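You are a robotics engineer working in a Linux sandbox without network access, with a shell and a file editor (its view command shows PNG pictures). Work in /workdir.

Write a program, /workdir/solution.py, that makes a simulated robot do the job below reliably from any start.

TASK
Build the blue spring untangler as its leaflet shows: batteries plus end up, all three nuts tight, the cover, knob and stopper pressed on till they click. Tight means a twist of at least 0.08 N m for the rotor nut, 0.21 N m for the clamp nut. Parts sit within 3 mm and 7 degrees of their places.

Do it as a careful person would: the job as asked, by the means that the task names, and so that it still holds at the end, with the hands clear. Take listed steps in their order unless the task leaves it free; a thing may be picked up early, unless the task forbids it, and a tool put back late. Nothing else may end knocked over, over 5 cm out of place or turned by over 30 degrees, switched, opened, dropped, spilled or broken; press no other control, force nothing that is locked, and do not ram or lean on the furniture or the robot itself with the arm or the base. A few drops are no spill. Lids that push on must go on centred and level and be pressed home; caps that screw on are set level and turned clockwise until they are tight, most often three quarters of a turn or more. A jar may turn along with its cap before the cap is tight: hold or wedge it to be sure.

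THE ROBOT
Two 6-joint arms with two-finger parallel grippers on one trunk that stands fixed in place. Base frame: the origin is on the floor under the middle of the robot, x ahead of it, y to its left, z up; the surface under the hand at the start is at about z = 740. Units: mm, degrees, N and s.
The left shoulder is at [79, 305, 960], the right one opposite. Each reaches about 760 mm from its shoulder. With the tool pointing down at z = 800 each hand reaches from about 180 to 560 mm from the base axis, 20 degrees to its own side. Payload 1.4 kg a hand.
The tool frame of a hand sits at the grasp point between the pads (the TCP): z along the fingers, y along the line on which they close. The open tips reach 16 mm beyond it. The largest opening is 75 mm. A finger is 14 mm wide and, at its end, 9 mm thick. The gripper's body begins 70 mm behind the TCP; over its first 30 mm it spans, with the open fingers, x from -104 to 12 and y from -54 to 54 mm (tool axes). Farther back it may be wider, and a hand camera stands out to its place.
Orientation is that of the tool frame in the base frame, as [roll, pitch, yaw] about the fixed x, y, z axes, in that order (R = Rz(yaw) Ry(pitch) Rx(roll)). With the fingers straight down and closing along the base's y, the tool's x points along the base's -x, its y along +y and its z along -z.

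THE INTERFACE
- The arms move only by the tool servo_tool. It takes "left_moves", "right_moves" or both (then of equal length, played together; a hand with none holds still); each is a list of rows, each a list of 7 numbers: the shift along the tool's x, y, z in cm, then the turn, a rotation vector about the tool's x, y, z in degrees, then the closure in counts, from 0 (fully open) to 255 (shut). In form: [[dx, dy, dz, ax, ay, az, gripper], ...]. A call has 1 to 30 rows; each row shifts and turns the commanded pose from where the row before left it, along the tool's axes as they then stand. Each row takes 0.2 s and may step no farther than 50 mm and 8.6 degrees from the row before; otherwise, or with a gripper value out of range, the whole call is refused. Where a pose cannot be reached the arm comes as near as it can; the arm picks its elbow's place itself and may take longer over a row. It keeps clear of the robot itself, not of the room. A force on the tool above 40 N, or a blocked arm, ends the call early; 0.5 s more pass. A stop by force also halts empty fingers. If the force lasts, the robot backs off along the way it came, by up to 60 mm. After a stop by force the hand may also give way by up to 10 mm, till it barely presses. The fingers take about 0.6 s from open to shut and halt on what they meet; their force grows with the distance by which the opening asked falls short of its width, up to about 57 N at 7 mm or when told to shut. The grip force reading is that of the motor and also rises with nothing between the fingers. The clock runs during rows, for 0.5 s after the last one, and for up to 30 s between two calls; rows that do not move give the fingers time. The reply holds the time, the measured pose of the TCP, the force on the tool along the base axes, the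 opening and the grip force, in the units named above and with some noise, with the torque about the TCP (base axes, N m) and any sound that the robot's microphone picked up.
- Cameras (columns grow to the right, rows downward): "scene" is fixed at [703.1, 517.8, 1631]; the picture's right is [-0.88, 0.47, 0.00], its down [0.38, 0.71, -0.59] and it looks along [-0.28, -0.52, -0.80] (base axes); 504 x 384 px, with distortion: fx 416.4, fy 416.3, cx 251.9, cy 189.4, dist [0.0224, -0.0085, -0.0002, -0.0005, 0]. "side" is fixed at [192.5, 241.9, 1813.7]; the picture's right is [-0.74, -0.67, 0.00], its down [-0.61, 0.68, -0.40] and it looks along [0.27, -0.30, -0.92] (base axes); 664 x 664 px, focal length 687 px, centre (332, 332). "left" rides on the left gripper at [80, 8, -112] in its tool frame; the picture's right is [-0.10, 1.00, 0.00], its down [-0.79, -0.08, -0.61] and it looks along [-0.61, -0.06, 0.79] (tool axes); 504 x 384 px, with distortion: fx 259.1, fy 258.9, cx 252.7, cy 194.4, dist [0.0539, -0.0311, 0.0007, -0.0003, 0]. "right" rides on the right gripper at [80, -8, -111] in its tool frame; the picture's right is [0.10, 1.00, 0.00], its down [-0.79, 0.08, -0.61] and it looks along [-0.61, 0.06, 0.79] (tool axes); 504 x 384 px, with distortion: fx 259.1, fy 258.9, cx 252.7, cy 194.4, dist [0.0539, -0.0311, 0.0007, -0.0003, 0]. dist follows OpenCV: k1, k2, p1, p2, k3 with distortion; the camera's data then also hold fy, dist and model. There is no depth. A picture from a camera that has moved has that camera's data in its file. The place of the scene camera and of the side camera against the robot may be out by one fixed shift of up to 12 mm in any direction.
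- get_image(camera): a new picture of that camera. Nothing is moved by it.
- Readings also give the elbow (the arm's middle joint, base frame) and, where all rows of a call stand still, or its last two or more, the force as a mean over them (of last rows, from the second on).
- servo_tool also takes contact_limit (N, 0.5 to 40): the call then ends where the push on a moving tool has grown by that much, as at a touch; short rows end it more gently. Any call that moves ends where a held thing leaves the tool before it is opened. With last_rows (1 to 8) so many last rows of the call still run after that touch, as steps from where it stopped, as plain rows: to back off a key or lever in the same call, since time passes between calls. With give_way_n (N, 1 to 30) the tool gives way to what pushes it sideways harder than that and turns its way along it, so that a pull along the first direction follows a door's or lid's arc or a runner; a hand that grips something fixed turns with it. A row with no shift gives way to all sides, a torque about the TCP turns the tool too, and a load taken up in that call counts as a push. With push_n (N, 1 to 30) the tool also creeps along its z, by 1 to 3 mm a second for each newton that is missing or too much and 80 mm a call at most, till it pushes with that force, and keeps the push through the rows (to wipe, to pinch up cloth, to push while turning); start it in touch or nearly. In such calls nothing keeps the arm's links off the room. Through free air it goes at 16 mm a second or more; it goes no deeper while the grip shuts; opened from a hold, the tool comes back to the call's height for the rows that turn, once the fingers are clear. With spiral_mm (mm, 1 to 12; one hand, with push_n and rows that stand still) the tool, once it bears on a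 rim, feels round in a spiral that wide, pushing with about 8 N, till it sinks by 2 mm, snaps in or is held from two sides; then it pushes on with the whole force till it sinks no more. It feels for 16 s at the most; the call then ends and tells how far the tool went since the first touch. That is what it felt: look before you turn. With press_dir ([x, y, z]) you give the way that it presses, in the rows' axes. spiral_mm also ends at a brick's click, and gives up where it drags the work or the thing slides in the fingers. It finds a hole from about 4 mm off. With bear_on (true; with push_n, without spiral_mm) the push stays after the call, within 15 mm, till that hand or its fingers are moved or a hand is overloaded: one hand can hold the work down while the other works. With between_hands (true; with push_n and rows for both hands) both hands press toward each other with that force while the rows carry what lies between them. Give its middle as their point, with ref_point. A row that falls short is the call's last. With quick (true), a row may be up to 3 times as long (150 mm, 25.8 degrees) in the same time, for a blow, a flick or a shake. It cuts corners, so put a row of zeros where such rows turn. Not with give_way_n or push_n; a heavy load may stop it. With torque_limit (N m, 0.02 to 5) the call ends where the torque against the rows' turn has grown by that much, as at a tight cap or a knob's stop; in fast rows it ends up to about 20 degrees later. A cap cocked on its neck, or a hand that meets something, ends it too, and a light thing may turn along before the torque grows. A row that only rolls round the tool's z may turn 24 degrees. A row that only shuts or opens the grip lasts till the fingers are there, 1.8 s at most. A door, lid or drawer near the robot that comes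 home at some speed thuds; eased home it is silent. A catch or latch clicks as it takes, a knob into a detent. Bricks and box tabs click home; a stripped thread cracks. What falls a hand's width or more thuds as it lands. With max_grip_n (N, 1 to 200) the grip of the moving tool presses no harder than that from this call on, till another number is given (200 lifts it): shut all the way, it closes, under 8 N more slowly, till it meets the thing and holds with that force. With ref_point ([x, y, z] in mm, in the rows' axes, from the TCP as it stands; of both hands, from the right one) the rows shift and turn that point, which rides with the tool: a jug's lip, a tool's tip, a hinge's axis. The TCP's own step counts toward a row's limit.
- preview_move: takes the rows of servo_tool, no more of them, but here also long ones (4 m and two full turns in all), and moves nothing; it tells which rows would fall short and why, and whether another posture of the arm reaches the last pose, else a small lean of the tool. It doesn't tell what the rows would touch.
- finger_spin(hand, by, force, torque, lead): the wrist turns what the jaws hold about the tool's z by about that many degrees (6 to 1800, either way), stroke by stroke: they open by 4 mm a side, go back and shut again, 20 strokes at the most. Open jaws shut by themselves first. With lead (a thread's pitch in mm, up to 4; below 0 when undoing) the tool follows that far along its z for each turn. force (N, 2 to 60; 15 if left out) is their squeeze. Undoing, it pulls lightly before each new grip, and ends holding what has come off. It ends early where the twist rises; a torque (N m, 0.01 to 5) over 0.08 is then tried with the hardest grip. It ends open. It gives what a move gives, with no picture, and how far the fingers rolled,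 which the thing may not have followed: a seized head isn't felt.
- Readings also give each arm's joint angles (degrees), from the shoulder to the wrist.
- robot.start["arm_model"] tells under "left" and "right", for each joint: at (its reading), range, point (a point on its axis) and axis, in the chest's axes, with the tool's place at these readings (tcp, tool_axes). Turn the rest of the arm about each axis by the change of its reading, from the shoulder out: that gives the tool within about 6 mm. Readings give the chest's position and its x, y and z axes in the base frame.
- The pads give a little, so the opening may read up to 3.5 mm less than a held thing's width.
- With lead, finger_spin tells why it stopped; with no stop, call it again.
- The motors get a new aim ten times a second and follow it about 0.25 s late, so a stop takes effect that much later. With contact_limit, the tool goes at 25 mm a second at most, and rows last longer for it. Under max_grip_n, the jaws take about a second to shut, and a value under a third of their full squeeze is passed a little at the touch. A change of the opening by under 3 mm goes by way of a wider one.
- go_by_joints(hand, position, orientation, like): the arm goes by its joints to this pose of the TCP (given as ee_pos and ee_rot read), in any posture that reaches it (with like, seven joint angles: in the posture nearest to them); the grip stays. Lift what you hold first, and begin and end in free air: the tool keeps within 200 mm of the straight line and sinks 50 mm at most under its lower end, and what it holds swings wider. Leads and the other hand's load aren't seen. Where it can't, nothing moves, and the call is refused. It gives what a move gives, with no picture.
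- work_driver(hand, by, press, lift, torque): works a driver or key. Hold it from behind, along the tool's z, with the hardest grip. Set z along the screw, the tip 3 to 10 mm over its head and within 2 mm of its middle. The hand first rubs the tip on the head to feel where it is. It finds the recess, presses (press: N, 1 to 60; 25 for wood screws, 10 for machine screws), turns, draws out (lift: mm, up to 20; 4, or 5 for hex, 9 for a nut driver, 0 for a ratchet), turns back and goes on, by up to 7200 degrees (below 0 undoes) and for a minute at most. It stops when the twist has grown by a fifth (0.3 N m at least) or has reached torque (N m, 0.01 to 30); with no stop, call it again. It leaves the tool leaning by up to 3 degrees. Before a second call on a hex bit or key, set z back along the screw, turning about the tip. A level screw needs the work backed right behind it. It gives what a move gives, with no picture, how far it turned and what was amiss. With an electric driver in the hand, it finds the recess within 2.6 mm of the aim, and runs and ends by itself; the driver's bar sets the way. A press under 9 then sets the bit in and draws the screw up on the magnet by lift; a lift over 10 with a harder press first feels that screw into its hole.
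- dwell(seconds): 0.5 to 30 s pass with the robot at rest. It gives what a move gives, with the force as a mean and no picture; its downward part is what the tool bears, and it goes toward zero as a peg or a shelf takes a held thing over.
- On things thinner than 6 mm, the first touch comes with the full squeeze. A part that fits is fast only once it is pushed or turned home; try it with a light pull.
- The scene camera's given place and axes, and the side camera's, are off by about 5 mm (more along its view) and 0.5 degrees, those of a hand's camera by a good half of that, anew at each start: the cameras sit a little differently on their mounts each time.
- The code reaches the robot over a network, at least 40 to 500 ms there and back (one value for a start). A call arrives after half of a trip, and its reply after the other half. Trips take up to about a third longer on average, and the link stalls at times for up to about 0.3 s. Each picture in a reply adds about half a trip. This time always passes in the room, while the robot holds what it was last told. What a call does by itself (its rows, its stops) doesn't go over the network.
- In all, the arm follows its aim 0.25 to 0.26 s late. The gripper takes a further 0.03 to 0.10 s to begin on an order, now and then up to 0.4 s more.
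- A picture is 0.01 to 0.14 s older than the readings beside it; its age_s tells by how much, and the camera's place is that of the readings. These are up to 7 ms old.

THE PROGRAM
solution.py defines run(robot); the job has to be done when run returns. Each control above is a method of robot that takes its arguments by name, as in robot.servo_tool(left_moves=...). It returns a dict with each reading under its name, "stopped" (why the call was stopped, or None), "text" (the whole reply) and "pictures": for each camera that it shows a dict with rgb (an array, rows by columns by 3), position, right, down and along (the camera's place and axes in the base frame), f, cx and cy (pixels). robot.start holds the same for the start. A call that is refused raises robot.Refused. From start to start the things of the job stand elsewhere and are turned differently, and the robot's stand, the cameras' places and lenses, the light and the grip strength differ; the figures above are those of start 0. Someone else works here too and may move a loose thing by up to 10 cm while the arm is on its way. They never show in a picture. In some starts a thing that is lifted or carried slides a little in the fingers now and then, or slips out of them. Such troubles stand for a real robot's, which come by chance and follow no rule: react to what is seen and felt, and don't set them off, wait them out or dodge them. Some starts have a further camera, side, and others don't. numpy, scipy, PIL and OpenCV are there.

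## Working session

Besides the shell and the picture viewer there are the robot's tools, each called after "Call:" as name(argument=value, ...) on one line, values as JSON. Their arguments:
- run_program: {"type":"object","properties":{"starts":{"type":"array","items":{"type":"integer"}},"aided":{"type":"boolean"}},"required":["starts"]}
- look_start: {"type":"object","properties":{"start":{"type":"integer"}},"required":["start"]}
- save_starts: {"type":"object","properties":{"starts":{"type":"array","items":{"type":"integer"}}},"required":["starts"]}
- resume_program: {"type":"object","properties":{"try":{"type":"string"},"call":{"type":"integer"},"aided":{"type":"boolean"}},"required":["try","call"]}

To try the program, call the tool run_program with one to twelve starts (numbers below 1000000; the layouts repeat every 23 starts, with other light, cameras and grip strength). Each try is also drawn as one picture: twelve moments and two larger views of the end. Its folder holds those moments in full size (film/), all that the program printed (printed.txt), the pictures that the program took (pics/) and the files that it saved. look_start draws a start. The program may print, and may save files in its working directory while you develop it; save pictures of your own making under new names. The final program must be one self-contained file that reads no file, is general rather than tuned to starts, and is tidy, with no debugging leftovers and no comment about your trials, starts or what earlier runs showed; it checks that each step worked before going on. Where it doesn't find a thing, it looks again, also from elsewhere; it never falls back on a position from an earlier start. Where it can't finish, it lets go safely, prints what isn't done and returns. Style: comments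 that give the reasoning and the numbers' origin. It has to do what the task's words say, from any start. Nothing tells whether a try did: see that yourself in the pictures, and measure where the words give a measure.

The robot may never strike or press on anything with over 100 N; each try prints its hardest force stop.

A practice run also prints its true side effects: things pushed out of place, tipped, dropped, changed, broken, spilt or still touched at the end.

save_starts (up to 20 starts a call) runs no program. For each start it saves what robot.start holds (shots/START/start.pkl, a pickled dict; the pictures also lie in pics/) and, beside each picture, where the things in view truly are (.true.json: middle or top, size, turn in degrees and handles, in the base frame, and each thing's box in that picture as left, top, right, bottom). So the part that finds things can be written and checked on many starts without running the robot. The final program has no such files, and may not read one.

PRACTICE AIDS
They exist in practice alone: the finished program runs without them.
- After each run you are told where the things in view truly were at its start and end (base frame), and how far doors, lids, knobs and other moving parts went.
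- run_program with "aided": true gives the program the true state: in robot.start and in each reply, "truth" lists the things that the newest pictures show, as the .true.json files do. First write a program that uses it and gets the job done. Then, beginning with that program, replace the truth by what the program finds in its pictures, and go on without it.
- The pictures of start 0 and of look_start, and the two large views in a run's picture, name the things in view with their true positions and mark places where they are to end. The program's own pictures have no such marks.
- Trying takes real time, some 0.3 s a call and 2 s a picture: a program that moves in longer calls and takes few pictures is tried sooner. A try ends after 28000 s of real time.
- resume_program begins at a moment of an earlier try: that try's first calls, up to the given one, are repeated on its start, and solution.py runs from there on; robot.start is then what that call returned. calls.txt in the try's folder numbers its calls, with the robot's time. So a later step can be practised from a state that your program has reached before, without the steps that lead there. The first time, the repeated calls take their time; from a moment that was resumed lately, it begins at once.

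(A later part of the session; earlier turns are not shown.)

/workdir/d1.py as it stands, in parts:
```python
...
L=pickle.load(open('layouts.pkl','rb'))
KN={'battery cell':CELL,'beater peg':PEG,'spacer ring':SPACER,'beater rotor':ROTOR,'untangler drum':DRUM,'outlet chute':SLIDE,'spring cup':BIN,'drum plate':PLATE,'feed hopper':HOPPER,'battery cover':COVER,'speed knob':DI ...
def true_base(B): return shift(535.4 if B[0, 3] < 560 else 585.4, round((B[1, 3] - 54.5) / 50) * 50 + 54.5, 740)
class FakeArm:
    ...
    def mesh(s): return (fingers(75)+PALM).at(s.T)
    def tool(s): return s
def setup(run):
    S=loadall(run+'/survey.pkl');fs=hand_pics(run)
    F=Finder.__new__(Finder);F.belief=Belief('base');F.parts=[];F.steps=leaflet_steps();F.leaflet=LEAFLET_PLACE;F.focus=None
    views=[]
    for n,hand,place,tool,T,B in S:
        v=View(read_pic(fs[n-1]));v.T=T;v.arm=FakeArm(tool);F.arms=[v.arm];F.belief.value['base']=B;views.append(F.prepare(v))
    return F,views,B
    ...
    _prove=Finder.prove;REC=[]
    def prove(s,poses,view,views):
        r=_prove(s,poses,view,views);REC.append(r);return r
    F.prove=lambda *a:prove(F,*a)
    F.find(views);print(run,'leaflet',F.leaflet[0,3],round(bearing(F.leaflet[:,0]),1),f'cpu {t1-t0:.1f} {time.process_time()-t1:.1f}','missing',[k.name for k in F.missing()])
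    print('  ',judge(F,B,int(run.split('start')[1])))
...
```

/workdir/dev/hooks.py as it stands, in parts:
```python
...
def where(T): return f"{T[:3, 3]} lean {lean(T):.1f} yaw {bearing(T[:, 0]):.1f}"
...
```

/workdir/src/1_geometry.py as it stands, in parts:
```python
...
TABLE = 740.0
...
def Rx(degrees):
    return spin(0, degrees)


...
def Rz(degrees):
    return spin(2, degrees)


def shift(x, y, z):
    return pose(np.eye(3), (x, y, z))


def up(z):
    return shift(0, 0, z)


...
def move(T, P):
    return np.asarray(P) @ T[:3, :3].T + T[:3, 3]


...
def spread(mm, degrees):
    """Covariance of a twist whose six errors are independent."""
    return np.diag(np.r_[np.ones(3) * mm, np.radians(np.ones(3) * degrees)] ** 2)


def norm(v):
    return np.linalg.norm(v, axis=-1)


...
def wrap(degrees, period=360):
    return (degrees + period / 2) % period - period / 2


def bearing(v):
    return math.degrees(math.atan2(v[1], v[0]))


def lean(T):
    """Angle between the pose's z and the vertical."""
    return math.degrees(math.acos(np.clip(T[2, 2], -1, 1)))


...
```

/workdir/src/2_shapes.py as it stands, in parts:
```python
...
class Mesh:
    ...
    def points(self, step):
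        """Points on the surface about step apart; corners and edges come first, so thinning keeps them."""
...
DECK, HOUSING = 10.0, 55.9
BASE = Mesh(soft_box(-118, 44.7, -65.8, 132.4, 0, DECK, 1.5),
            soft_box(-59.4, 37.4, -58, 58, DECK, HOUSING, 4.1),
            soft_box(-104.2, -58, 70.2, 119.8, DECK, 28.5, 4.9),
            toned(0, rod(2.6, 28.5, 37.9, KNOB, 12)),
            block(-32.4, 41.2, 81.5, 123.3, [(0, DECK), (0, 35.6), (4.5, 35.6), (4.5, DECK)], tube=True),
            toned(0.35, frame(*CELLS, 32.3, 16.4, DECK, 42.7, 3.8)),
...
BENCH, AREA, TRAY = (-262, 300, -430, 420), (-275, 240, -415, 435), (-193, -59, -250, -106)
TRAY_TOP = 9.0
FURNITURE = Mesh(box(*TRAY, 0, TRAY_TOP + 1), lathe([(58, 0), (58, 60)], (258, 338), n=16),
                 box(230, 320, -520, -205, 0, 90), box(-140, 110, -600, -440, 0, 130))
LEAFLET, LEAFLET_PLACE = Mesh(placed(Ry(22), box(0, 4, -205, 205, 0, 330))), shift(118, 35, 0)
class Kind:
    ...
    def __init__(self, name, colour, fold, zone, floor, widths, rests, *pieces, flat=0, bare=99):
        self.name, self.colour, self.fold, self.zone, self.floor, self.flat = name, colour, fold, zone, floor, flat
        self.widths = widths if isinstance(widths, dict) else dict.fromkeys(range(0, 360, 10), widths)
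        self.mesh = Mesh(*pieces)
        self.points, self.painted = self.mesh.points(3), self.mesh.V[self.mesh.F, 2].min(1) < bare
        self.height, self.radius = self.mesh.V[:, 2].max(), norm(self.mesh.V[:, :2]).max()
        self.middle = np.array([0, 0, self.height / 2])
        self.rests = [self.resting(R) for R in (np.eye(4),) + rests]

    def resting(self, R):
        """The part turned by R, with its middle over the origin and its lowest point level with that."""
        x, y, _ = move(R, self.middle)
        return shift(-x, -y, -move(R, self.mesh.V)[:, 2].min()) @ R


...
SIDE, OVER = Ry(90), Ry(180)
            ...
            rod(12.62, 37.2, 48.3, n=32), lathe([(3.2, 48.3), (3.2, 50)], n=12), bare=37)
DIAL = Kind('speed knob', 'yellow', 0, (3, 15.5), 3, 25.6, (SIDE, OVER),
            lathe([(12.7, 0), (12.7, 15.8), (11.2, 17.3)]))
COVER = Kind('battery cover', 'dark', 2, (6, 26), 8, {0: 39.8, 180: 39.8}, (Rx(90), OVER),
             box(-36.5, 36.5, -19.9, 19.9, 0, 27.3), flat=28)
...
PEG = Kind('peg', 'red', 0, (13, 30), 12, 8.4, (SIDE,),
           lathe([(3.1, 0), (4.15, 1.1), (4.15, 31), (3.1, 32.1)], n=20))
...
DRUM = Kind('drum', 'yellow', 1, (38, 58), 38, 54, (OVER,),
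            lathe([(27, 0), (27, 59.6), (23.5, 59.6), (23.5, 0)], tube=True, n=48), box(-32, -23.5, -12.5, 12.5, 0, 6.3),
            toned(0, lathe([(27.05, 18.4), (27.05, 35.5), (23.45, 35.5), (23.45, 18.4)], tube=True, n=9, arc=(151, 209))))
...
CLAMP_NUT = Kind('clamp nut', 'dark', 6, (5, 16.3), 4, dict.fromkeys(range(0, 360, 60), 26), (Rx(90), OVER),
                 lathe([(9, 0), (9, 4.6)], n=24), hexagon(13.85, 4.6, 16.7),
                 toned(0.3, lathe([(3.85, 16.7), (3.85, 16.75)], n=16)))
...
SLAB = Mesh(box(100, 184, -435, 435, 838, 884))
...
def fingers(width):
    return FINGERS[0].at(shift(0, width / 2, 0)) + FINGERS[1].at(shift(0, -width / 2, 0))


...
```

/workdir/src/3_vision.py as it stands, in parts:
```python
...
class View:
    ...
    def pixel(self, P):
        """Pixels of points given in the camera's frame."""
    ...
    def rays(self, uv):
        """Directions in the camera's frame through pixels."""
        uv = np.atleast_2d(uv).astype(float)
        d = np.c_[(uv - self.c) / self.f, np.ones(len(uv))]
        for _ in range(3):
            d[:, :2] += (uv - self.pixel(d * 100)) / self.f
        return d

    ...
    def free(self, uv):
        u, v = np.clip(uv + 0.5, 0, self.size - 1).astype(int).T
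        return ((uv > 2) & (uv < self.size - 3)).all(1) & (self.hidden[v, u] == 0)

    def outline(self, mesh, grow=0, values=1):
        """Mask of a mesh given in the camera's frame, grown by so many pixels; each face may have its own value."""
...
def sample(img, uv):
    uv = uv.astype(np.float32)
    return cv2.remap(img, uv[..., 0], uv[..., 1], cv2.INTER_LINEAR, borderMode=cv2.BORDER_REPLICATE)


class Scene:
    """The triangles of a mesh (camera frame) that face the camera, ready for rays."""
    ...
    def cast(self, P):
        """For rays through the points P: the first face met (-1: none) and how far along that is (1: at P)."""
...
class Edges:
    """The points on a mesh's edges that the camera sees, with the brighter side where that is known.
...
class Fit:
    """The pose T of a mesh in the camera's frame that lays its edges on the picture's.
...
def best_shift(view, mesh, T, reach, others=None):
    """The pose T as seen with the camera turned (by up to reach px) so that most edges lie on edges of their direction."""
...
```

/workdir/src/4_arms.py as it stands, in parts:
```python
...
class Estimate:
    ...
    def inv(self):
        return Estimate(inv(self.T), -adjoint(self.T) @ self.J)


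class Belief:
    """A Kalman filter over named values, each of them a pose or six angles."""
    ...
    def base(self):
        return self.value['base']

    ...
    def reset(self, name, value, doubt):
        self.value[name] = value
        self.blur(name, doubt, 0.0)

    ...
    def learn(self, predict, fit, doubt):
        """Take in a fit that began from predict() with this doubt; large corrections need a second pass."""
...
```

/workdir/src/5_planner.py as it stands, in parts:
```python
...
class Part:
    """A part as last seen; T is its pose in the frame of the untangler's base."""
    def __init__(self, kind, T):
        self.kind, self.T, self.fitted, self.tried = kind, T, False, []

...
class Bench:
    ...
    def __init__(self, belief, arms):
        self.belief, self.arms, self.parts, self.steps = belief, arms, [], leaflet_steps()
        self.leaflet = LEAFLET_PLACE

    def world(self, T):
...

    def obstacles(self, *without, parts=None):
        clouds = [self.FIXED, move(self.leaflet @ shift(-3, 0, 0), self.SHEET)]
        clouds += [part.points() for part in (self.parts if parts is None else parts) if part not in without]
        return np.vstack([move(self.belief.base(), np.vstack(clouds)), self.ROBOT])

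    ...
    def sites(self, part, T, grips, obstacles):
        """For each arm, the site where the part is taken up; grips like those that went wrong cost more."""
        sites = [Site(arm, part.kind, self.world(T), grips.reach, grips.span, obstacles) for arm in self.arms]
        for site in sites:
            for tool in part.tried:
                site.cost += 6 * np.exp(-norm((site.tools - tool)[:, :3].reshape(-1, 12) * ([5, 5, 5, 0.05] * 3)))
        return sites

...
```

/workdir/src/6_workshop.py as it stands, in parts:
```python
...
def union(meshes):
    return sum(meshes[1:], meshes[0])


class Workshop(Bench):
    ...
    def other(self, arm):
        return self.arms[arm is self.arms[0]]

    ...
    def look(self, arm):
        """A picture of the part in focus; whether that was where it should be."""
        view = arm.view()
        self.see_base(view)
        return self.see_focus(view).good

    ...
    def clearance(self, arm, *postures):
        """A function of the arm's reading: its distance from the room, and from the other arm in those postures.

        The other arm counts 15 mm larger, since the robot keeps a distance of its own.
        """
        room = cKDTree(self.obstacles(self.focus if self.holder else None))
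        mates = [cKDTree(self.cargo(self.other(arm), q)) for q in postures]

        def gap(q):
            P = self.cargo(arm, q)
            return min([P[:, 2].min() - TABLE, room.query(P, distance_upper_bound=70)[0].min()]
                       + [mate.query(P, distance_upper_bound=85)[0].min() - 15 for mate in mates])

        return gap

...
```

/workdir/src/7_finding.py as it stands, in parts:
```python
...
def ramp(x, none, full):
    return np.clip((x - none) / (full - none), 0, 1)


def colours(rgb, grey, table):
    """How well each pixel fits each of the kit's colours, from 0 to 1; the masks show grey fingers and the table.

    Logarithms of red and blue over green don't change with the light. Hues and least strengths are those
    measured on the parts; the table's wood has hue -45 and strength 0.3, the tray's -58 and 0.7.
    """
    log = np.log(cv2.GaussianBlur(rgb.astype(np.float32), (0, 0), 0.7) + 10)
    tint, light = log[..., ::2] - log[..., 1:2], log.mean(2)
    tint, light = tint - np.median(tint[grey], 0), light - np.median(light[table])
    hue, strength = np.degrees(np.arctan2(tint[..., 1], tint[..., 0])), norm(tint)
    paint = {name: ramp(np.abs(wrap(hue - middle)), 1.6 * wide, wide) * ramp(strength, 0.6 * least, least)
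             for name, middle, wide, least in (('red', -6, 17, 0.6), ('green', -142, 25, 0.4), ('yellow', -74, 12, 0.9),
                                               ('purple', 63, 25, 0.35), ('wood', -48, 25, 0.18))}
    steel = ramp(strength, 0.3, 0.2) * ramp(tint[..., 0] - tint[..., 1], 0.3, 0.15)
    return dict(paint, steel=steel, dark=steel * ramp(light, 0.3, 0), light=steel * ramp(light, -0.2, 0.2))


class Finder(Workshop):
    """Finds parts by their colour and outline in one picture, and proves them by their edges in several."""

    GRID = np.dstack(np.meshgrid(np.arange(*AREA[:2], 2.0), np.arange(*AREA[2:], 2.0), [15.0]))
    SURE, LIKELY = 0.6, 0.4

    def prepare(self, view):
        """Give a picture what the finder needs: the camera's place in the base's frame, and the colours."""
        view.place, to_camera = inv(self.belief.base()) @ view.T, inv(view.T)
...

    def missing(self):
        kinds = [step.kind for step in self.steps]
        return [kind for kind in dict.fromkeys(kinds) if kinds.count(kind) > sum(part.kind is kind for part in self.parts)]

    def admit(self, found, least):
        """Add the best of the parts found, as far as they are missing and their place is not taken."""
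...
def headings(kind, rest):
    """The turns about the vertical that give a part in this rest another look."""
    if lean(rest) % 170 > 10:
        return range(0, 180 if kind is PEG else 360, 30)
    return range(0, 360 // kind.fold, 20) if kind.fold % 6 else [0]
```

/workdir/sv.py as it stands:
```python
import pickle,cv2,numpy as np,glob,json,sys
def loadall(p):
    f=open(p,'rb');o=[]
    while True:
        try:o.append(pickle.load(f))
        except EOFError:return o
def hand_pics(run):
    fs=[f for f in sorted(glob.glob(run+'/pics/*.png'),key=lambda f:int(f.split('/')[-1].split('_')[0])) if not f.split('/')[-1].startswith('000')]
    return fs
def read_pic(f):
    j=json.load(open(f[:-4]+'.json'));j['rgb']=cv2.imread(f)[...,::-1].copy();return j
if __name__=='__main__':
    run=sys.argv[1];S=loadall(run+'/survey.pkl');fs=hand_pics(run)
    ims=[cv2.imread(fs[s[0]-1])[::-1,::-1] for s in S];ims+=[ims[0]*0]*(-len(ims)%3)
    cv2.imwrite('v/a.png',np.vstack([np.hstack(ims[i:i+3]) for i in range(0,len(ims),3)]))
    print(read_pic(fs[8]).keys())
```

```bash
cd /workdir; python3 -m cProfile -s cumtime d1.py runs/010_start0 2>&1 | grep -v "^   \(in\|out\)" | head -60 | cut -c1-150
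```

```text
runs/010_start0 leaflet 114.0 -0.5 cpu 0.2 86.0 missing []
   BAD peg d [ 1.5 -5.5  1.2] yaw 0 lean 0/0; BAD peg d [ 1.2 -5.1  2. ] yaw 0 lean 0/0; stopper [-180.   181.1   11.8]; BAD speed knob d [-0.1  1.5 -
         19020697 function calls (18177632 primitive calls) in 88.431 seconds

   Ordered by: cumulative time

   ncalls  tottime  percall  cumtime  percall filename:lineno(function)
    385/1    0.059    0.000   88.434   88.434 {built-in method builtins.exec}
        1    0.002    0.002   88.434   88.434 d1.py:1(<module>)
        1    0.008    0.008   85.883   85.883 <string>:169(find)
      191    0.001    0.000   61.603    0.323 d1.py:48(<lambda>)
      191    0.001    0.000   61.603    0.323 d1.py:46(prove)
      191    0.018    0.000   61.601    0.323 <string>:143(prove)
     2252    0.227    0.000   60.176    0.027 <string>:118(verify)
     2867    5.162    0.002   49.730    0.017 <string>:155(__init__)
152591/70442    0.165    0.000   40.687    0.001 {built-in method builtins.sorted}
     2107    0.024    0.000   40.588    0.019 <string>:149(<genexpr>)
     5903    2.294    0.000   25.486    0.004 <string>:96(__init__)
      201    0.130    0.001   12.203    0.061 <string>:83(sightings)
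       11    8.089    0.735   11.854    1.078 <string>:161(admit)
   161549    9.124    0.000   11.360    0.000 <string>:25(pixel)
    25293    5.055    0.000   11.207    0.000 <string>:77(cast)
     4611    0.675    0.000   10.952    0.002 <string>:65(match)
   538563    8.590    0.000    8.590    0.000 {method 'reduce' of 'numpy.ufunc' objects}
    17343    1.126    0.000    7.564    0.000 <string>:127(frame)
    11440    2.227    0.000    7.220    0.001 <string>:135(peaks)
    20858    1.323    0.000    6.639    0.000 <string>:35(rays)
     4028    0.313    0.000    5.890    0.001 <string>:107(showing)
    11636    0.295    0.000    5.176    0.000 <string>:111(beside)
     7538    0.053    0.000    4.679    0.001 <string>:127(predict)
    43880    1.483    0.000    4.457    0.000 numeric.py:1556(cross)
     9780    0.984    0.000    3.992    0.000 <string>:69(__init__)
    22614    0.209    0.000    3.760    0.000 <string>:78(adjoint)
    13174    0.250    0.000    3.535    0.000 {built-in method builtins.sum}
     4611    3.253    0.001    3.253    0.001 {matchTemplate}
    45760    1.191    0.000    3.252    0.000 <string>:139(<genexpr>)
   273670    0.359    0.000    2.969    0.000 fromnumeric.py:51(_wrapfunc)
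     3058    0.026    0.000    2.890    0.001 fromnumeric.py:69(_wrapreduction)
     9222    0.268    0.000    2.884    0.000 <string>:67(lying)
    15076    0.188    0.000    2.880    0.000 <string>:11(__matmul__)
   131640    0.761    0.000    2.618    0.000 numeric.py:1482(moveaxis)
     4641    0.816    0.000    2.522    0.001 <string>:51(outline)
   232584    0.281    0.000    2.518    0.000 {method 'sum' of 'numpy.ndarray' objects}
    57651    1.070    0.000    2.336    0.000 _linalg.py:382(solve)
    37695    0.131    0.000    2.319    0.000 <string>:61(sample)
   232584    0.152    0.000    2.237    0.000 _methods.py:49(_sum)
   178892    1.829    0.000    2.066    0.000 shape_base.py:380(stack)
    37695    2.002    0.000    2.002    0.000 {remap}
       56    0.005    0.000    1.898    0.034 __init__.py:1(<module>)
    50228    0.182    0.000    1.895    0.000 <string>:89(norm)
    50228    0.646    0.000    1.701    0.000 _linalg.py:2623(norm)
   273070    1.073    0.000    1.601    0.000 numeric.py:1420(normalize_axis_tuple)
     7538    0.069    0.000    1.572    0.000 <string>:15(inv)
    94820    0.081    0.000    1.563    0.000 fromnumeric.py:2018(nonzero)
    37536    1.199    0.000    1.532    0.000 _index_tricks_impl.py:344(__getitem__)
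     1472    0.014    0.000    1.508    0.001 fromnumeric.py:3168(amax)
     1472    0.007    0.000    1.400    0.001 fromnumeric.py:3306(amin)
      451    0.066    0.000    1.389    0.003 <string>:45(learn)
   116077    0.161    0.000    1.387    0.000 {method 'all' of 'numpy.ndarray' objects}
    94820    1.331    0.000    1.331    0.000 {method 'nonzero' of 'numpy.ndarray' objects}
```

View /workdir/v/a.png

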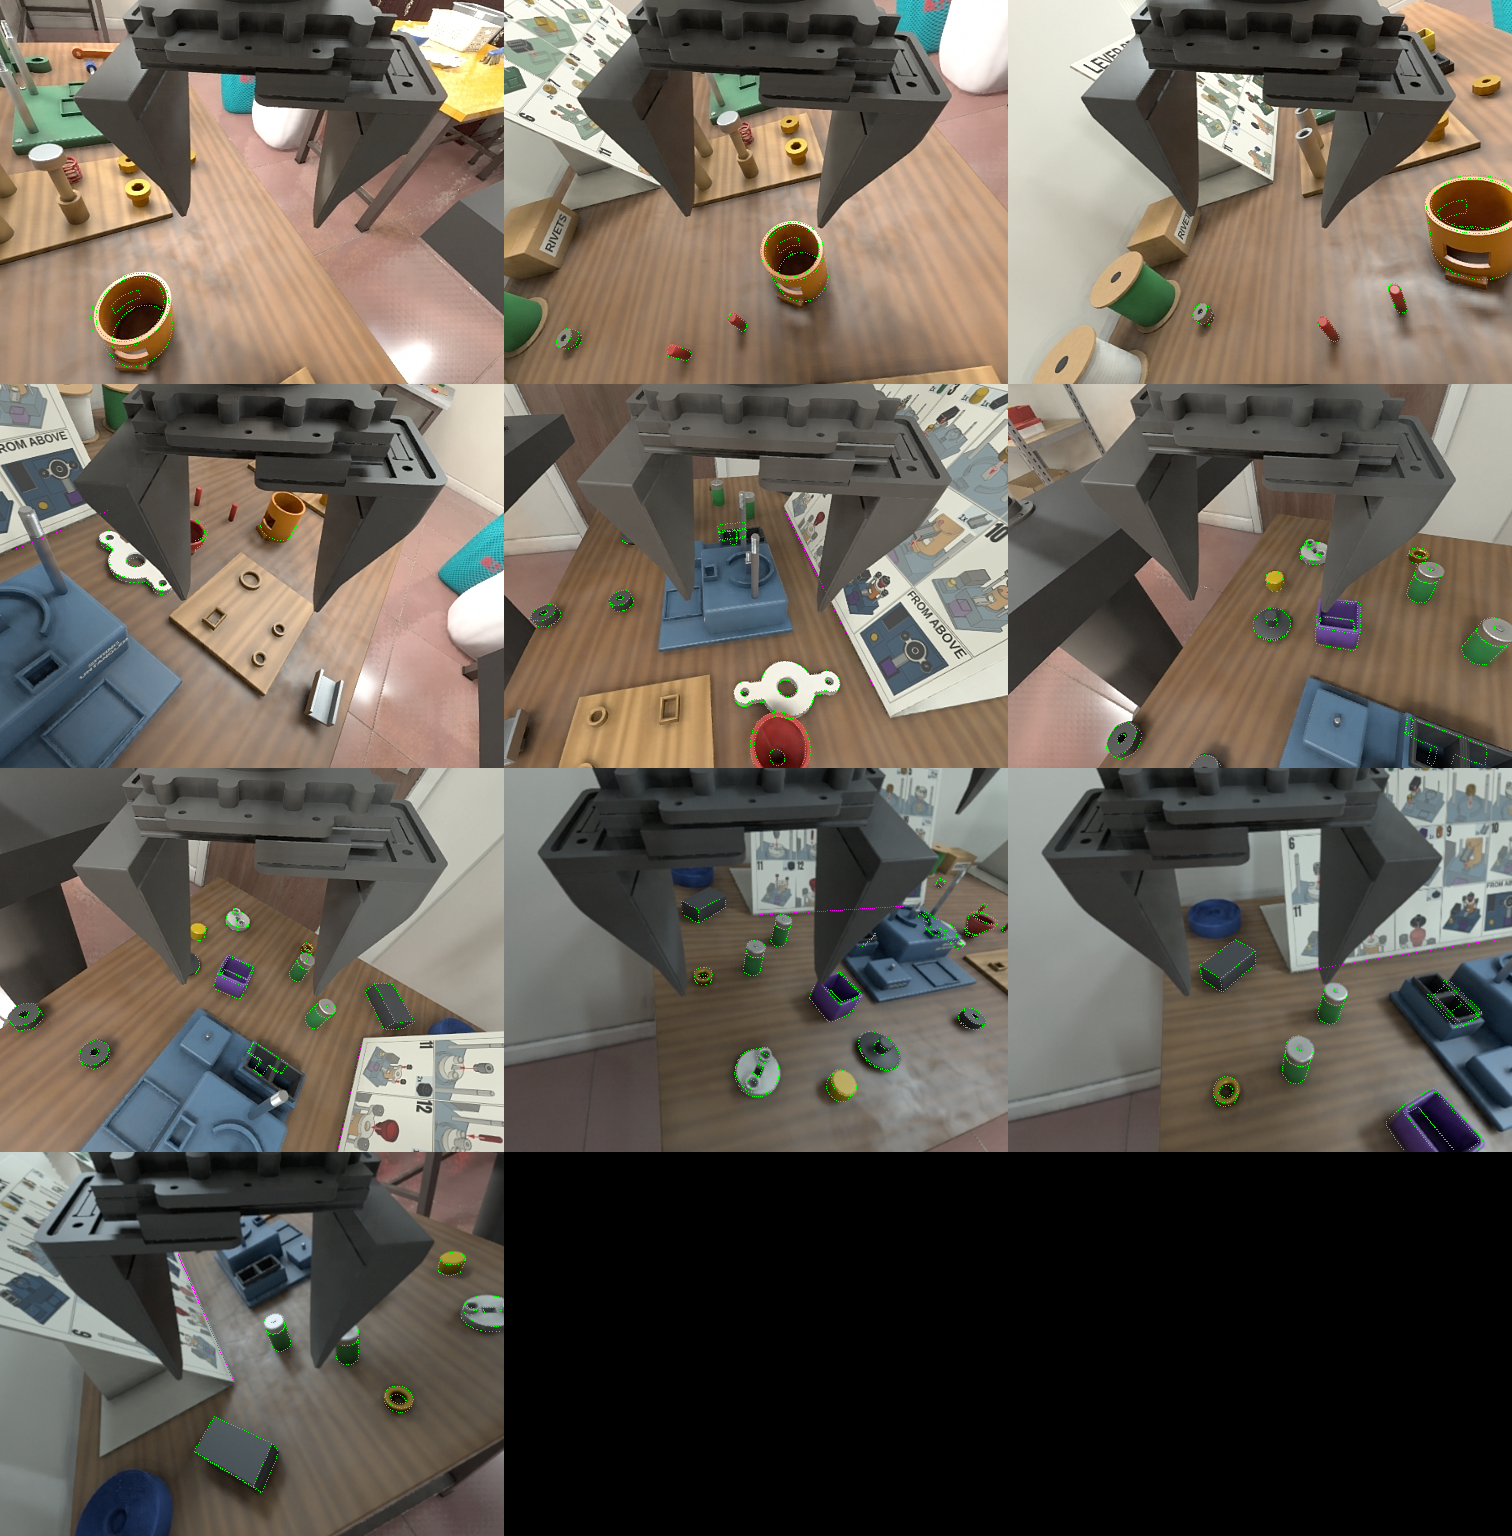

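```bash
cd /workdir; cat > d2.py <<'E'
import sys
src=open('d1.py').read().split("if __name__")[0];exec(src)
def true_pose(t):
    k=KN[t['name']];R=Rz(t['yaw']+(0 if k is CLAMP_NUT else 90))
    if t['tilt']>10: return shift(*t['centre'][:2],740)@R@k.rests[1]
    return shift(*t['centre'][:2],t['foot_top_z'][0])@R
def crop(v,mesh,T,S=260):
    uv=v.pixel(move(T,mesh.V));c=(uv.min(0)+uv.max(0))/2;r=np.ptp(uv,axis=0).max()/2+8;k=S/2/r
    M=np.array([[-k,0,S/2+k*c[0]],[0,-k,S/2+k*c[1]]]);im=cv2.warpAffine((255*(v.rgb/255.)**.75).astype('uint8')[...,::-1].copy(),M,(S,S),flags=cv2.INTER_CUBIC);o=im.copy()
    e=Edges(v,mesh,T,None,1.5)
    for p,w in zip(v.pixel(move(T,e.P))@M[:,:2].T+M[:,2],e.sign): cv2.circle(o,tuple((p*16).astype(int)),12,(0,255,0) if w==0 else (0,0,255),-1,cv2.LINE_AA,4)
    return np.hstack([im,o])
def sheet(ims,n):
    ims=ims+[ims[0]*0]*(-len(ims)%n);cv2.imwrite('v/a.png',np.vstack([np.hstack(ims[i:i+n]) for i in range(0,len(ims),n)]))
if __name__=='__main__':
  ims=[]
  for name in sys.argv[1].split(','):
   for run in sys.argv[2:]:
    F,views,B=setup(run);s=int(run.split('start')[1]);t=[t for t in L[s%23][1] if t['name']==name][0];k=KN[name];T0=inv(true_base(B))@true_pose(t)
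    for v in views:
        T=inv(v.place)@T0
        if norm(T[:3,3])>450 or T[2,3]<50 or v.free(v.pixel(move(T,k.mesh.V))).mean()<.9: continue
        fits=[Fit(v,k.mesh,T@Rz(y),spread(4,(.7,.7,8)),None,best_shift(v,k.mesh,T@Rz(y),8),step=2.) for y in (range(0,360,20) if k is DRUM else (0,180))]
        print(run,name,round(norm(T[:3,3])),' '.join(f'{f.proof:.2f}/{f.count}' for f in fits));f=max(fits,key=lambda f:f.count*(f.proof-.45));ims.append(crop(v,k.mesh,f.T))
  sheet(ims[:15],3)
E
python3 d2.py 'outlet chute,untangler drum' runs/010_start0 runs/010_start18
```

```text
runs/010_start0 outlet chute 321 0.94/169 0.82/165
runs/010_start18 outlet chute 292 0.84/205 0.85/184
runs/010_start18 outlet chute 293 0.91/177 0.84/172
runs/010_start0 untangler drum 296 0.91/405 0.84/405 0.83/402 0.78/403 0.79/390 0.85/372 0.88/370 0.87/373 0.89/369 0.90/367 0.89/371 0.88/374 0.89/376 0.88/379 0.87/377 0.87/377 0.84/391 0.85/396
runs/010_start0 untangler drum 291 0.93/327 0.85/329 0.83/321 0.78/326 0.79/323 0.81/317 0.85/310 0.87/303 0.89/300 0.89/302 0.89/302 0.90/302 0.89/302 0.89/305 0.89/301 0.88/303 0.90/306 0.86/318
runs/010_start18 untangler drum 312 0.93/296 0.90/297 0.90/301 0.90/300 0.89/304 0.90/298 0.89/301 0.86/297 0.87/301 0.80/314 0.78/325 0.78/326 0.77/327 0.77/331 0.78/324 0.81/312 0.87/296 0.93/294
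```

View /workdir/v/a.png

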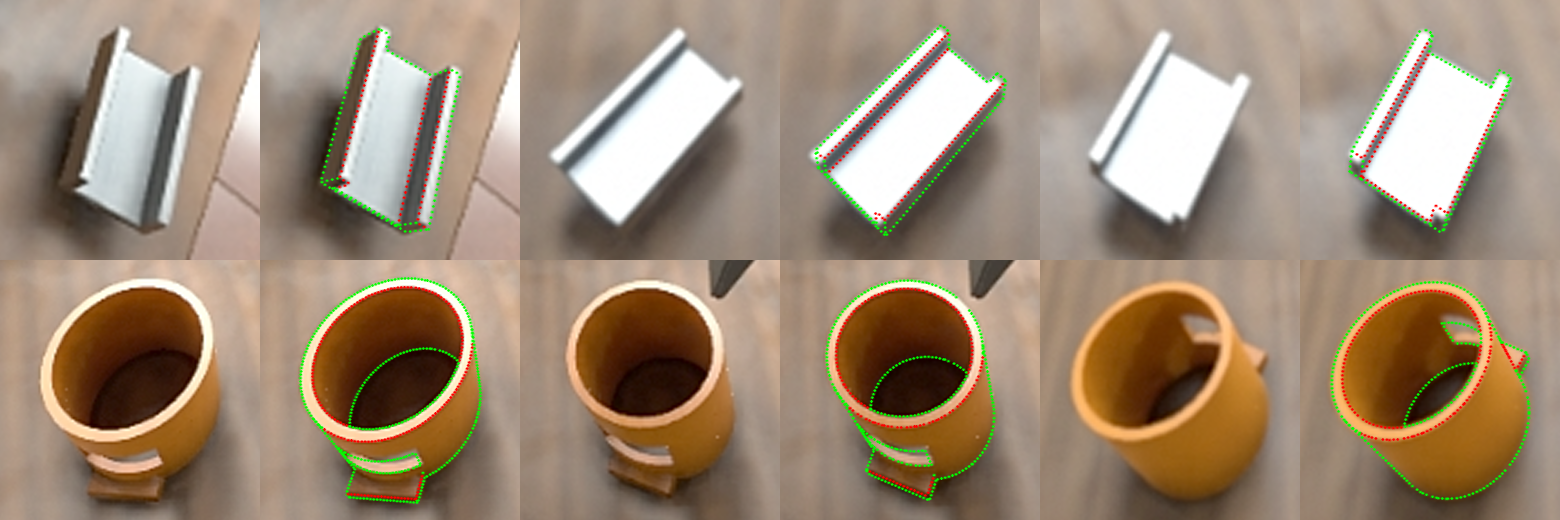

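```bash
cd /workdir; python3 - <<'E'
def sub(path,a,b):
    s=open(path).read();assert s.count(a)==1,(path,a,s.count(a));open(path,'w').write(s.replace(a,b))
sub('src/2_shapes.py','''        self.points, self.painted = self.mesh.points(3), self.mesh.V[self.mesh.F, 2].min(1) < bare
''','''        self.points, self.bare = self.mesh.points(3), bare
''')
sub('src/2_shapes.py','''    def resting(self, R):''','''    def painted(self, T):
        """Which faces show the kind's colour; the upright faces of steel mirror the table."""
        return self.mesh.N @ T[2, :3] > 0.5 if self.colour == 'steel' else self.mesh.V[self.mesh.F, 2].min(1) < self.bare

    def resting(self, R):''')
sub('src/2_shapes.py',"3, 25.6, (SIDE, OVER),","3, 25.6, (SIDE,),")
sub('src/2_shapes.py',"180: 39.8}, (Rx(90), OVER),","180: 39.8}, (Rx(90),),")
sub('src/5_planner.py','''    def obstacles(self, *without, parts=None):''','''    def missing(self):
        kinds = [step.kind for step in self.steps]
        return [kind for kind in dict.fromkeys(kinds) if kinds.count(kind) > sum(part.kind is kind for part in self.parts)]

    def obstacles(self, *without, parts=None):''')
sub('src/5_planner.py',"self.kind, self.T, self.fitted, self.tried = kind, T, False, []","self.kind, self.T, self.fitted = kind, T, False")
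sub('src/5_planner.py',"        self.leaflet = LEAFLET_PLACE\n","        self.leaflet, self.failed = LEAFLET_PLACE, []\n")
sub('src/5_planner.py',"for tool in part.tried:","for tool in self.failed:")
sub('src/6_workshop.py','''        The other arm counts 15 mm larger, since the robot keeps a distance of its own.
        """
''','''        The other arm counts 15 mm larger, since the robot keeps a distance of its own. While a part is missing,
        it might stand anywhere.
        """
        floor = TABLE + max((kind.height for kind in self.missing()), default=0)
''')
sub('src/6_workshop.py',"[P[:, 2].min() - TABLE, room","[P[:, 2].min() - floor, room")
s=open('src/7_finding.py').read()
s=s[:s.index('class Finder')]+'''def headings(kind, rest, step):
    """The turns about the vertical that give a part in this rest another look."""
    if lean(rest) % 170 > 10:
        return range(0, 180 if kind is PEG else 360, step)
    return range(0, 360 // kind.fold, step) if kind.fold % 6 else [0]


class Finder(Workshop):
    """Finds parts by their colour and outline in one picture, and proves them by their edges in several.

    A part seen clearly scores over 0.7; shadows, sheen and parts taken for other parts stay under 0.6.
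    """

    GRID = np.dstack(np.meshgrid(np.arange(*AREA[:2], 2.0), np.arange(*AREA[2:], 2.0), [15.0]))
    SURE, WORTH_A_LOOK = 0.66, 0.42

    def prepare(self, view):
        """Give a picture what the finder needs: the camera's place in the base's frame, and the colours."""
        view.place, to_camera = inv(self.belief.base()) @ view.T, inv(view.T)
        view.hidden = view.outline(union([arm.mesh() for arm in self.arms] + [SLAB]).at(to_camera), 4)
        grey = view.outline(fingers(view.arm.width).at(to_camera @ view.arm.tool().T)) > 0
        P = move(inv(view.place), self.GRID)
        view.grid = view.pixel(P)
        view.near = (P[..., 2] > 50) & (norm(P) < 520) & view.free(view.grid.reshape(-1, 2)).reshape(P.shape[:2])
        table = np.zeros_like(grey)
        table[tuple(view.grid[view.near].astype(int).T[::-1])] = True
        view.paint = colours(view.rgb, grey, table | (table.sum() < 100))
        return view

    def stage(self, views, *without):
        """Note in each picture what is known to stand in it, and the pixels where that might pass for a part."""
        parts = [part for part in self.parts if part not in without]
        scenery = union([BASE, FURNITURE, LEAFLET.at(self.leaflet)] + [part.kind.mesh.at(part.T) for part in parts])
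        plain = (scenery.stuff == 0) & (scenery.tone == 1) | (scenery.V[scenery.F, 2].max(1) <= TRAY_TOP + 1) & (scenery.stuff == 1)
        for view in views:
            seen = scenery.at(inv(view.place))
            view.scene, view.known = Scene(seen), view.hidden + view.outline(seen, 2, ~plain)

    def find_leaflet(self, views):
        """Its foot is where wood gives way to paper; it stands within 25 mm and 5 degrees of its usual place."""
        poses = np.array([LEAFLET_PLACE @ shift(x, 0, 0) @ Rz(yaw) for x in range(-26, 27, 2) for yaw in np.arange(-5, 5.1, 0.5)])
        foot, score = np.arange(-180, 181, 8.0)[:, None] * [0, 1, 0, 0] + [0, 0, 0, 1], np.zeros(len(poses))
        for view in views:
            before, on = (view.pixel(np.einsum('nij,kj->nki', inv(view.place) @ poses, foot + offset)[..., :3])
                          for offset in ([-3, 0, 0, 0], [1.2, 0, 3, 0]))
            free = view.free(on.reshape(-1, 2)).reshape(len(poses), -1).all(0)
            score += ((sample(view.paint['wood'], before) * sample(view.paint['light'], on))[:, free]).sum(1)
        self.leaflet = poses[np.argmax(score)]

    def patches(self, view, kind):
        """Unexplained patches of the kind's colour and about its size: how promising each is, and its cell of the grid."""
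        flat = sample(np.float32(view.paint[kind.colour] * (view.known == 0)), view.grid)
        size = (kind.radius + kind.height / 2) / 6
        blob = (cv2.GaussianBlur(flat, (0, 0), size) - cv2.GaussianBlur(flat, (0, 0), 2.2 * size)) * view.near
        peaks = np.argwhere((blob > 0.12) & (blob == cv2.dilate(blob, np.ones((int(3 * size) | 1,) * 2))))
        return sorted(((blob[cell] - norm(self.GRID[cell] - view.place[:3, 3]) / 1500, cell) for cell in map(tuple, peaks)))[-4:]

    @staticmethod
    def match(view, paint, kind, rest, pixel, floor):
        """How well the outline of a part that lies so fits the paint near this pixel, and its pose where it does best."""
        def lying(pixel):
            ray = view.rays(pixel)[0] @ view.place[:3, :3].T
            at = view.place[:3, 3] + ray * (floor + move(rest, kind.middle)[2] - view.place[2, 3]) / min(ray[2], -0.1)
            return shift(*at[:2], floor) @ rest

        mask = view.outline(kind.mesh.at(inv(view.place) @ lying(pixel)), values=2 - kind.painted(rest))
        u, v, w, h = cv2.boundingRect(mask)
        if min(w, h) < 3 or not (mask == 1).any():
            return 0, rest
        mask, reach = np.pad(mask[v:v + h, u:u + w], 3), 4 + max(w, h) // 3
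        inside, ring = mask == 1, cv2.dilate(mask, np.ones((7, 7))) * (mask == 0) > 0
        window = cv2.getRectSubPix(paint, (w + 6 + 2 * reach, h + 6 + 2 * reach), (u + (w - 1) / 2, v + (h - 1) / 2))
        score = cv2.matchTemplate(window, np.float32(inside / inside.sum() - 0.8 * ring / ring.sum()), cv2.TM_CCORR)
        _, best, _, offset = cv2.minMaxLoc(score)
        return best, lying(pixel + offset - reach)

    @staticmethod
    def showing(view, part):
        """The share of the part's painted faces that is in sight, and how much of that has the right colour."""
        kind, T = part.kind, inv(view.place) @ part.T
        P = move(T, kind.middle + (kind.points[::1 + len(kind.points) // 80] - kind.middle) * 0.85)
        if P[:, 2].min() < 30 or norm(P[0]) > 520:
            return 0, 0
        face, far = Scene(kind.mesh.at(T)).cast(P)
        painted = (face >= 0) & kind.painted(part.T)[face]
        clear = painted & view.free(view.pixel(P)) & (view.scene.cast(P)[1] > far - 0.01)
        return (clear.sum() / painted.sum(), sample(view.paint[kind.colour], view.pixel(P[clear])[None]).mean()) if clear.any() else (0, 0)

    def verify(self, kind, T, views, reach=0):
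        """Move a part to where its edges fit all these views best; with reach (px), from farther off.

        Returns the evidence, which grows with the edges found and so tells like poses apart, the score, and the part.
        """
        belief, middle, seen = Belief('part', 'camera'), shift(*move(T, kind.middle)), []
        belief.reset('part', middle, spread((5, 5, 4 if len(views) > 1 else 1), (0.7, 0.7, 8)))

        def predict():
            return belief['camera'].inv() @ belief['part'] @ (inv(middle) @ T)

        for view in views:
            belief.reset('camera', view.place, spread(1.5, 0.35))
            expected, doubt = predict().T, belief.doubt(predict())
            start = best_shift(view, kind.mesh, expected, reach, view.scene) if reach else None
            fit = Fit(view, kind.mesh, expected, doubt, view.scene, start, step=2.0)
            seen.append((fit.proof * min(self.showing(view, Part(kind, view.place @ fit.T))[1] + 0.3, 1), fit.count))
            if fit.share > 0.5:
                belief.learn(predict, fit, doubt)
        score, count = np.array(seen).T
        # standing is by far the likeliest way to lie
        return ((score - 0.45 - 0.06 * (lean(T) > 10)) @ count, score @ count ** 0.5 / (np.sum(count ** 0.5) + 1),
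                Part(kind, belief.value['part'] @ inv(middle) @ T))

    def prove(self, kind, view, cell, views):
        """The score and the pose of a part of this kind at this cell of a view, by it and the three nearest other views."""
        def best(trials, count):
            return sorted(trials, key=lambda trial: -trial[0])[:count]

        paint, P = np.float32(np.where(view.known, 0.2, view.paint[kind.colour])), move(inv(view.place), self.GRID[cell])
        floor = max(move(view.place, P * min(view.scene.cast(P[None])[1][0], 2))[2], 0)
        matches = [max((self.match(view, paint, kind, Rz(yaw) @ rest, view.grid[cell], floor) for yaw in headings(kind, rest, 30)),
                       key=lambda match: match[0]) for rest in kind.rests]
        least = max(0.25, max(score for score, _ in matches) - 0.2)
        trials = [self.verify(kind, T, [view], 6) for score, T in matches if score > least and floor < HOUSING + 30]
        trials = [trial for trial in best(trials, 2) if trial[1] > 0.35]
        if not trials:
            return 0, None
        for _, _, part in list(trials):
            middle = shift(*part.middle())
            trials += [self.verify(kind, middle @ Rz(yaw) @ inv(middle) @ part.T, [view])
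                       for yaw in headings(kind, part.T, 18 if lean(part.T) % 170 < 10 else 180)[1:]]
        part = best(trials, 1)[0][2]
        others = [other for other in sorted(views, key=lambda other: norm(other.place[:3, 3] - part.middle()))
                  if other is not view and self.showing(other, part)[0] > 0.7][:3]
        return best([self.verify(kind, part.T, [view] + others, 5) for _, _, part in best(trials, 4)], 1)[0][1:]

    def ground(self, part):
        """Set the part down exactly on what is under it, if it rests nearly so; whether it could be there at all."""
        kind, P = part.kind, np.vstack([self.FIXED] + [other.points() for other in self.parts if other is not part])
        P = P[norm(P[:, :2] - part.middle()[:2]) < 70]
        rest = max(kind.rests, key=lambda rest: rest[2, :3] @ part.T[2, :3])
        turn = part.T[:3, :3] @ rest[:3, :3].T
        if lean(turn) < 4:
            level = shift(*part.middle()[:2], 0) @ Rz(bearing(turn[:, 0])) @ rest
            low, under = part.points()[:, 2].min(), cKDTree(part.points()[:, :2]).query(P[:, :2])[0] < 1.5
            floors = np.r_[0, P[under & (P[:, 2] < low + 5), 2]]
            part.T = up(floors.max()) @ level if floors.max() > low - 6 else part.T
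        inner = move(part.T, kind.middle + (kind.points - kind.middle) * 0.7)
        return not len(P) or np.mean(cKDTree(P).query(inner)[0] < 2) < 0.15

    def find(self, fresh, views, kinds):
        """Parts of these kinds that the fresh views show, the most promising first, until none is missing.

        Returns those that could not be added: the doubtful ones, and any too many of a kind.
        """
        self.stage(views)
        patches = [(*patch, kind, view) for view in fresh for kind in kinds for patch in self.patches(view, kind)]
        wanted, left = self.missing(), []
        for _, cell, kind, view in sorted(patches, key=lambda patch: -patch[0]):
            if kind in wanted and kind not in self.missing() or view.known[tuple(view.grid[cell].astype(int)[::-1])]:
                continue
            score, part = self.prove(kind, view, cell, views)
            if score > self.WORTH_A_LOOK and self.ground(part):
                if score > self.SURE and kind in self.missing():
                    self.parts.append(part)
                    self.stage(views)
                else:
                    left.append((score, part))
        for part in self.parts:
            part.fitted or self.ground(part)
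        return [(score, part) for score, part in left if self.ground(part)]
'''
open('src/7_finding.py','w').write(s)
s=open('d1.py').read()
s=s.replace("F.find(views);print","F.find(views,views,F.missing());print").replace("""def prove(s,poses,view,views):
        r=_prove(s,poses,view,views);REC.append(r);return r""","""def prove(s,*a):
        r=_prove(s,*a);REC.append(r);return r""").replace("'missing',","len(REC),'missing',")
open('d1.py','w').write(s)
E
python3 d1.py runs/010_start18 runs/010_start0
```

```text
runs/010_start18 leaflet 132.0 1.0 cpu 0.1 12.4 24 missing []
   stopper [ 70.9 361.3  10.6]; drum d [-2.2 -0.9 -0.2] yaw -1 lean 0/0
   in : spacer 0.66 cup 0.69 hopper 0.74 battery 0.75 battery 0.75 stopper 0.76 clamp nut 0.78 rotor 0.79 battery c 0.81 rotor nut 0.82 clamp nut 0.83 chute 0.83 drum 0.85 peg 0.87 peg 0.87 speed kno 0.89 plate 0.92
   out: chute 0.44@rotor
runs/010_start0 leaflet 114.0 -0.5 cpu 0.1 18.0 57 missing ['drum', 'chute']
   stopper [-180.1  181.    10.6]; BAD rotor nut d [ 4.1 -5.5  0. ] yaw 0 lean 0/0; BAD peg d [ 1.6 -5.5  0.1] yaw 0 lean 0/0; BAD peg d [ 1.3 -5.2  0.1] yaw 0 lean 0/0
   in : cup 0.73 battery 0.75 hopper 0.79 rotor nut 0.80 battery c 0.81 battery 0.81 speed kno 0.82 rotor 0.82 spacer 0.85 stopper 0.85 peg 0.87 clamp nut 0.88 peg 0.88 clamp nut 0.89 plate 0.90
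   out: drum 0.62@[ -70. -340.   30.] drum 0.59@[ -70. -341.   30.] peg 0.44@[158. 137.  16.] speed kno 0.42@[ -80. -329.   10.] chute 0.38@rotor
```

```bash
cd /workdir; cat > d3.py <<'E'
import sys
exec(open('d1.py').read().split("if __name__")[0])
F,views,B=setup(sys.argv[1]);F.find_leaflet(views);F.stage(views);ims=[]
COL=dict(red=(0,0,255),green=(0,200,0),yellow=(0,220,255),purple=(255,0,170),dark=(120,60,0),light=(255,255,255))
for k in sys.argv[2:]:
    v=views[int(k)];m=sum(v.paint[n][...,None]*np.array(c) for n,c in COL.items())+v.paint['wood'][...,None]*[10,30,50];m=np.clip(m,0,255)*np.where(v.known,.35,1)[...,None]
    ims.append(np.vstack([v.rgb[::-1,::-1,::-1],m[::-1,::-1].astype('uint8')]))
cv2.imwrite('v/a.png',np.hstack(ims))
E
python3 d3.py runs/010_start0 0 3 7
```

```text
(no output)
```

View /workdir/v/a.png

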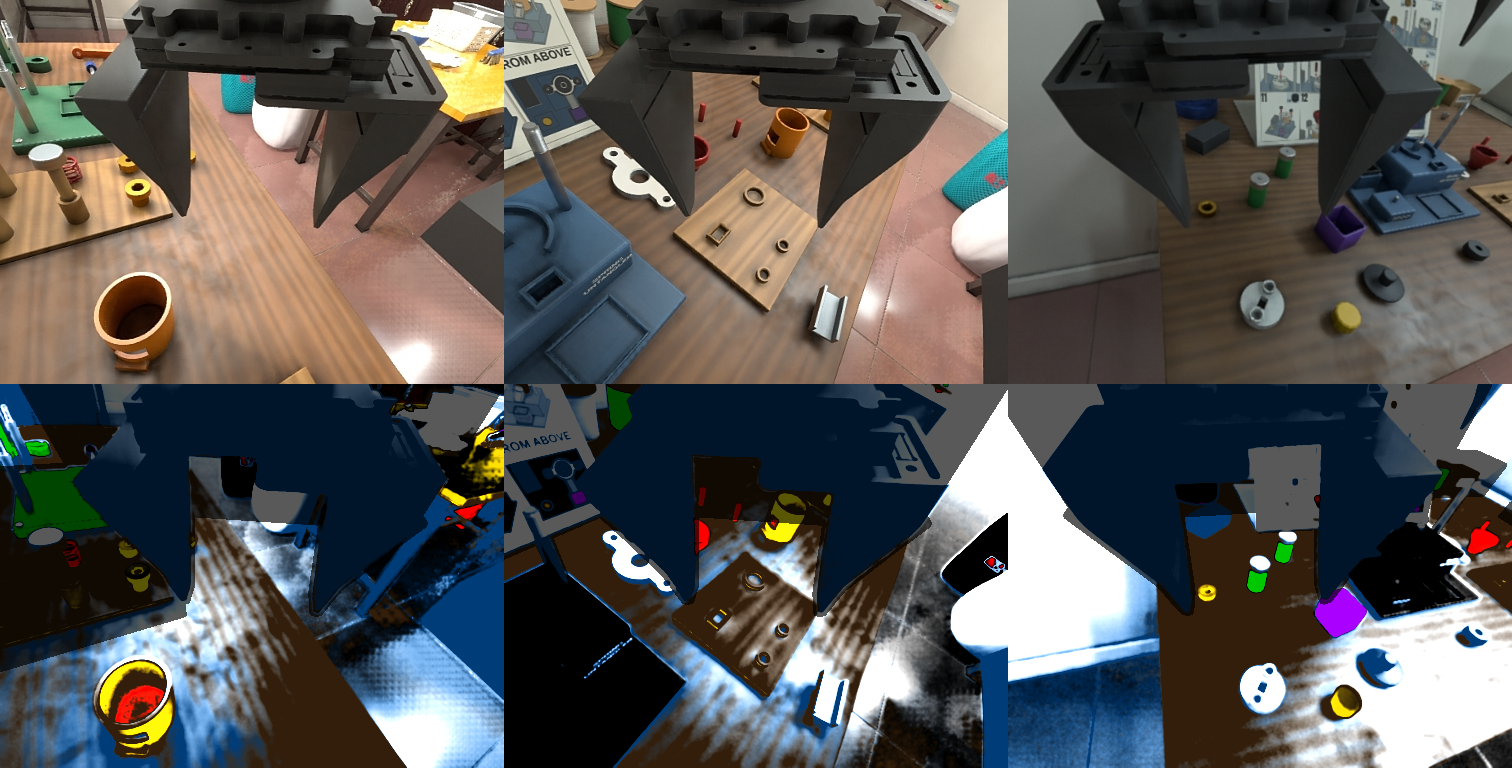

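```bash
cd /workdir; python3 - <<'E'
def sub(path,a,b):
    s=open(path).read();assert s.count(a)==1,(path,a,s.count(a));open(path,'w').write(s.replace(a,b))
s=open('src/7_finding.py').read()
a=s.index('def colours');b=s.index('def headings')
s=s[:a]+'''def colours(rgb, grey, table):
    """How well each pixel fits each of the kit's colours, from 0 to 1; the masks show grey fingers and the table.

    Logarithms of red and blue over green don't change with the light. Hues and least strengths are those
    measured on the parts; wood has hue -45 and strength 0.3. Where the table shines it is as grey as a part,
    so a grey part must also stand out from the table round it.
    """
    def split(picture):
        log = np.log(picture + np.float32(10))
        return log[..., ::2] - log[..., 1:2], log.mean(2)

    bare = np.where(table[..., None], rgb, np.median(rgb[table], 0).astype(np.uint8))[::4, ::4]
    tint, light = split(cv2.GaussianBlur(rgb.astype(np.float32), (0, 0), 0.7))
    usual_tint, usual_light = split(cv2.resize(cv2.medianBlur(bare.copy(), 37), rgb.shape[1::-1]))
    light, odd, tint = light - usual_light, norm(tint - usual_tint), tint - np.median(tint[grey], 0)
    hue, strength = np.degrees(np.arctan2(tint[..., 1], tint[..., 0])), norm(tint)
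    paint = {name: ramp(np.abs(wrap(hue - middle)), 1.6 * wide, wide) * ramp(strength, 0.6 * least, least)
             for name, middle, wide, least in (('red', -6, 17, 0.6), ('green', -142, 25, 0.4), ('yellow', -74, 13, 0.7),
                                               ('purple', 63, 25, 0.35), ('wood', -48, 25, 0.18))}
    steel = ramp(strength, 0.3, 0.2) * ramp(tint[..., 0] - tint[..., 1], 0.3, 0.15) * ramp(np.hypot(light / 0.35, odd / 0.17), 0.5, 1)
    return dict(paint, steel=steel, dark=steel * ramp(light, 0.3, 0), light=steel * ramp(light, -0.2, 0.2))


'''+s[b:]
open('src/7_finding.py','w').write(s)
sub('src/7_finding.py','''        table = np.zeros_like(grey)
        table[tuple(view.grid[view.near].astype(int).T[::-1])] = True
        view.paint = colours(view.rgb, grey, table | (table.sum() < 100))
''','''        table = np.zeros_like(view.hidden)
        table[tuple(view.grid[view.near].astype(int).T[::-1])] = 1
        table = cv2.dilate(table, np.ones((5, 5))) > view.outline(union([BASE, LEAFLET.at(self.leaflet)]).at(inv(view.place)))
        view.paint = colours(view.rgb, grey, table | (table.sum() < 100))
''')
sub('src/7_finding.py',"[1] + 0.3, 1)","[1] + 0.4, 1)")
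E
python3 d1.py runs/010_start18 runs/010_start0; python3 d3.py runs/010_start0 0 3 7
```

```text
runs/010_start18 leaflet 132.0 1.0 cpu 0.1 11.0 20 missing []
   stopper [ 70.9 361.4  10.6]; BAD chute d [-4.4 -2.2 -0.3] yaw 0 lean 0/0; drum d [-2.2 -1.  -0.2] yaw -1 lean 0/0
   in : cup 0.69 spacer 0.73 hopper 0.74 battery 0.75 battery 0.75 stopper 0.76 clamp nut 0.78 rotor 0.79 battery c 0.81 rotor nut 0.82 clamp nut 0.83 chute 0.85 peg 0.87 peg 0.87 drum 0.88 speed kno 0.89 plate 0.92
   out: chute 0.44@rotor
runs/010_start0 leaflet 114.0 -0.5 cpu 0.1 12.9 35 missing []
   stopper [-180.1  181.    10.6]; BAD rotor nut d [ 3.9 -5.4  0. ] yaw 0 lean 0/0; BAD peg d [ 1.6 -5.5  0.1] yaw 0 lean 0/0; BAD peg d [ 1.3 -5.2  0.1] yaw 0 lean 0/0; BAD drum d [-1.6 -5.8 -0.2] yaw -0 lean 0/0
   in : drum 0.72 cup 0.73 battery 0.77 hopper 0.79 battery c 0.81 rotor nut 0.81 battery 0.81 rotor 0.82 spacer 0.82 stopper 0.85 speed kno 0.87 peg 0.87 clamp nut 0.88 chute 0.88 peg 0.88 clamp nut 0.89 plate 0.90
   out: peg 0.49@[158. 137.  16.] speed kno 0.45@spacer speed kno 0.42@[ -80. -329.   10.] speed kno 0.35@[ -83. -327.    9.]
```

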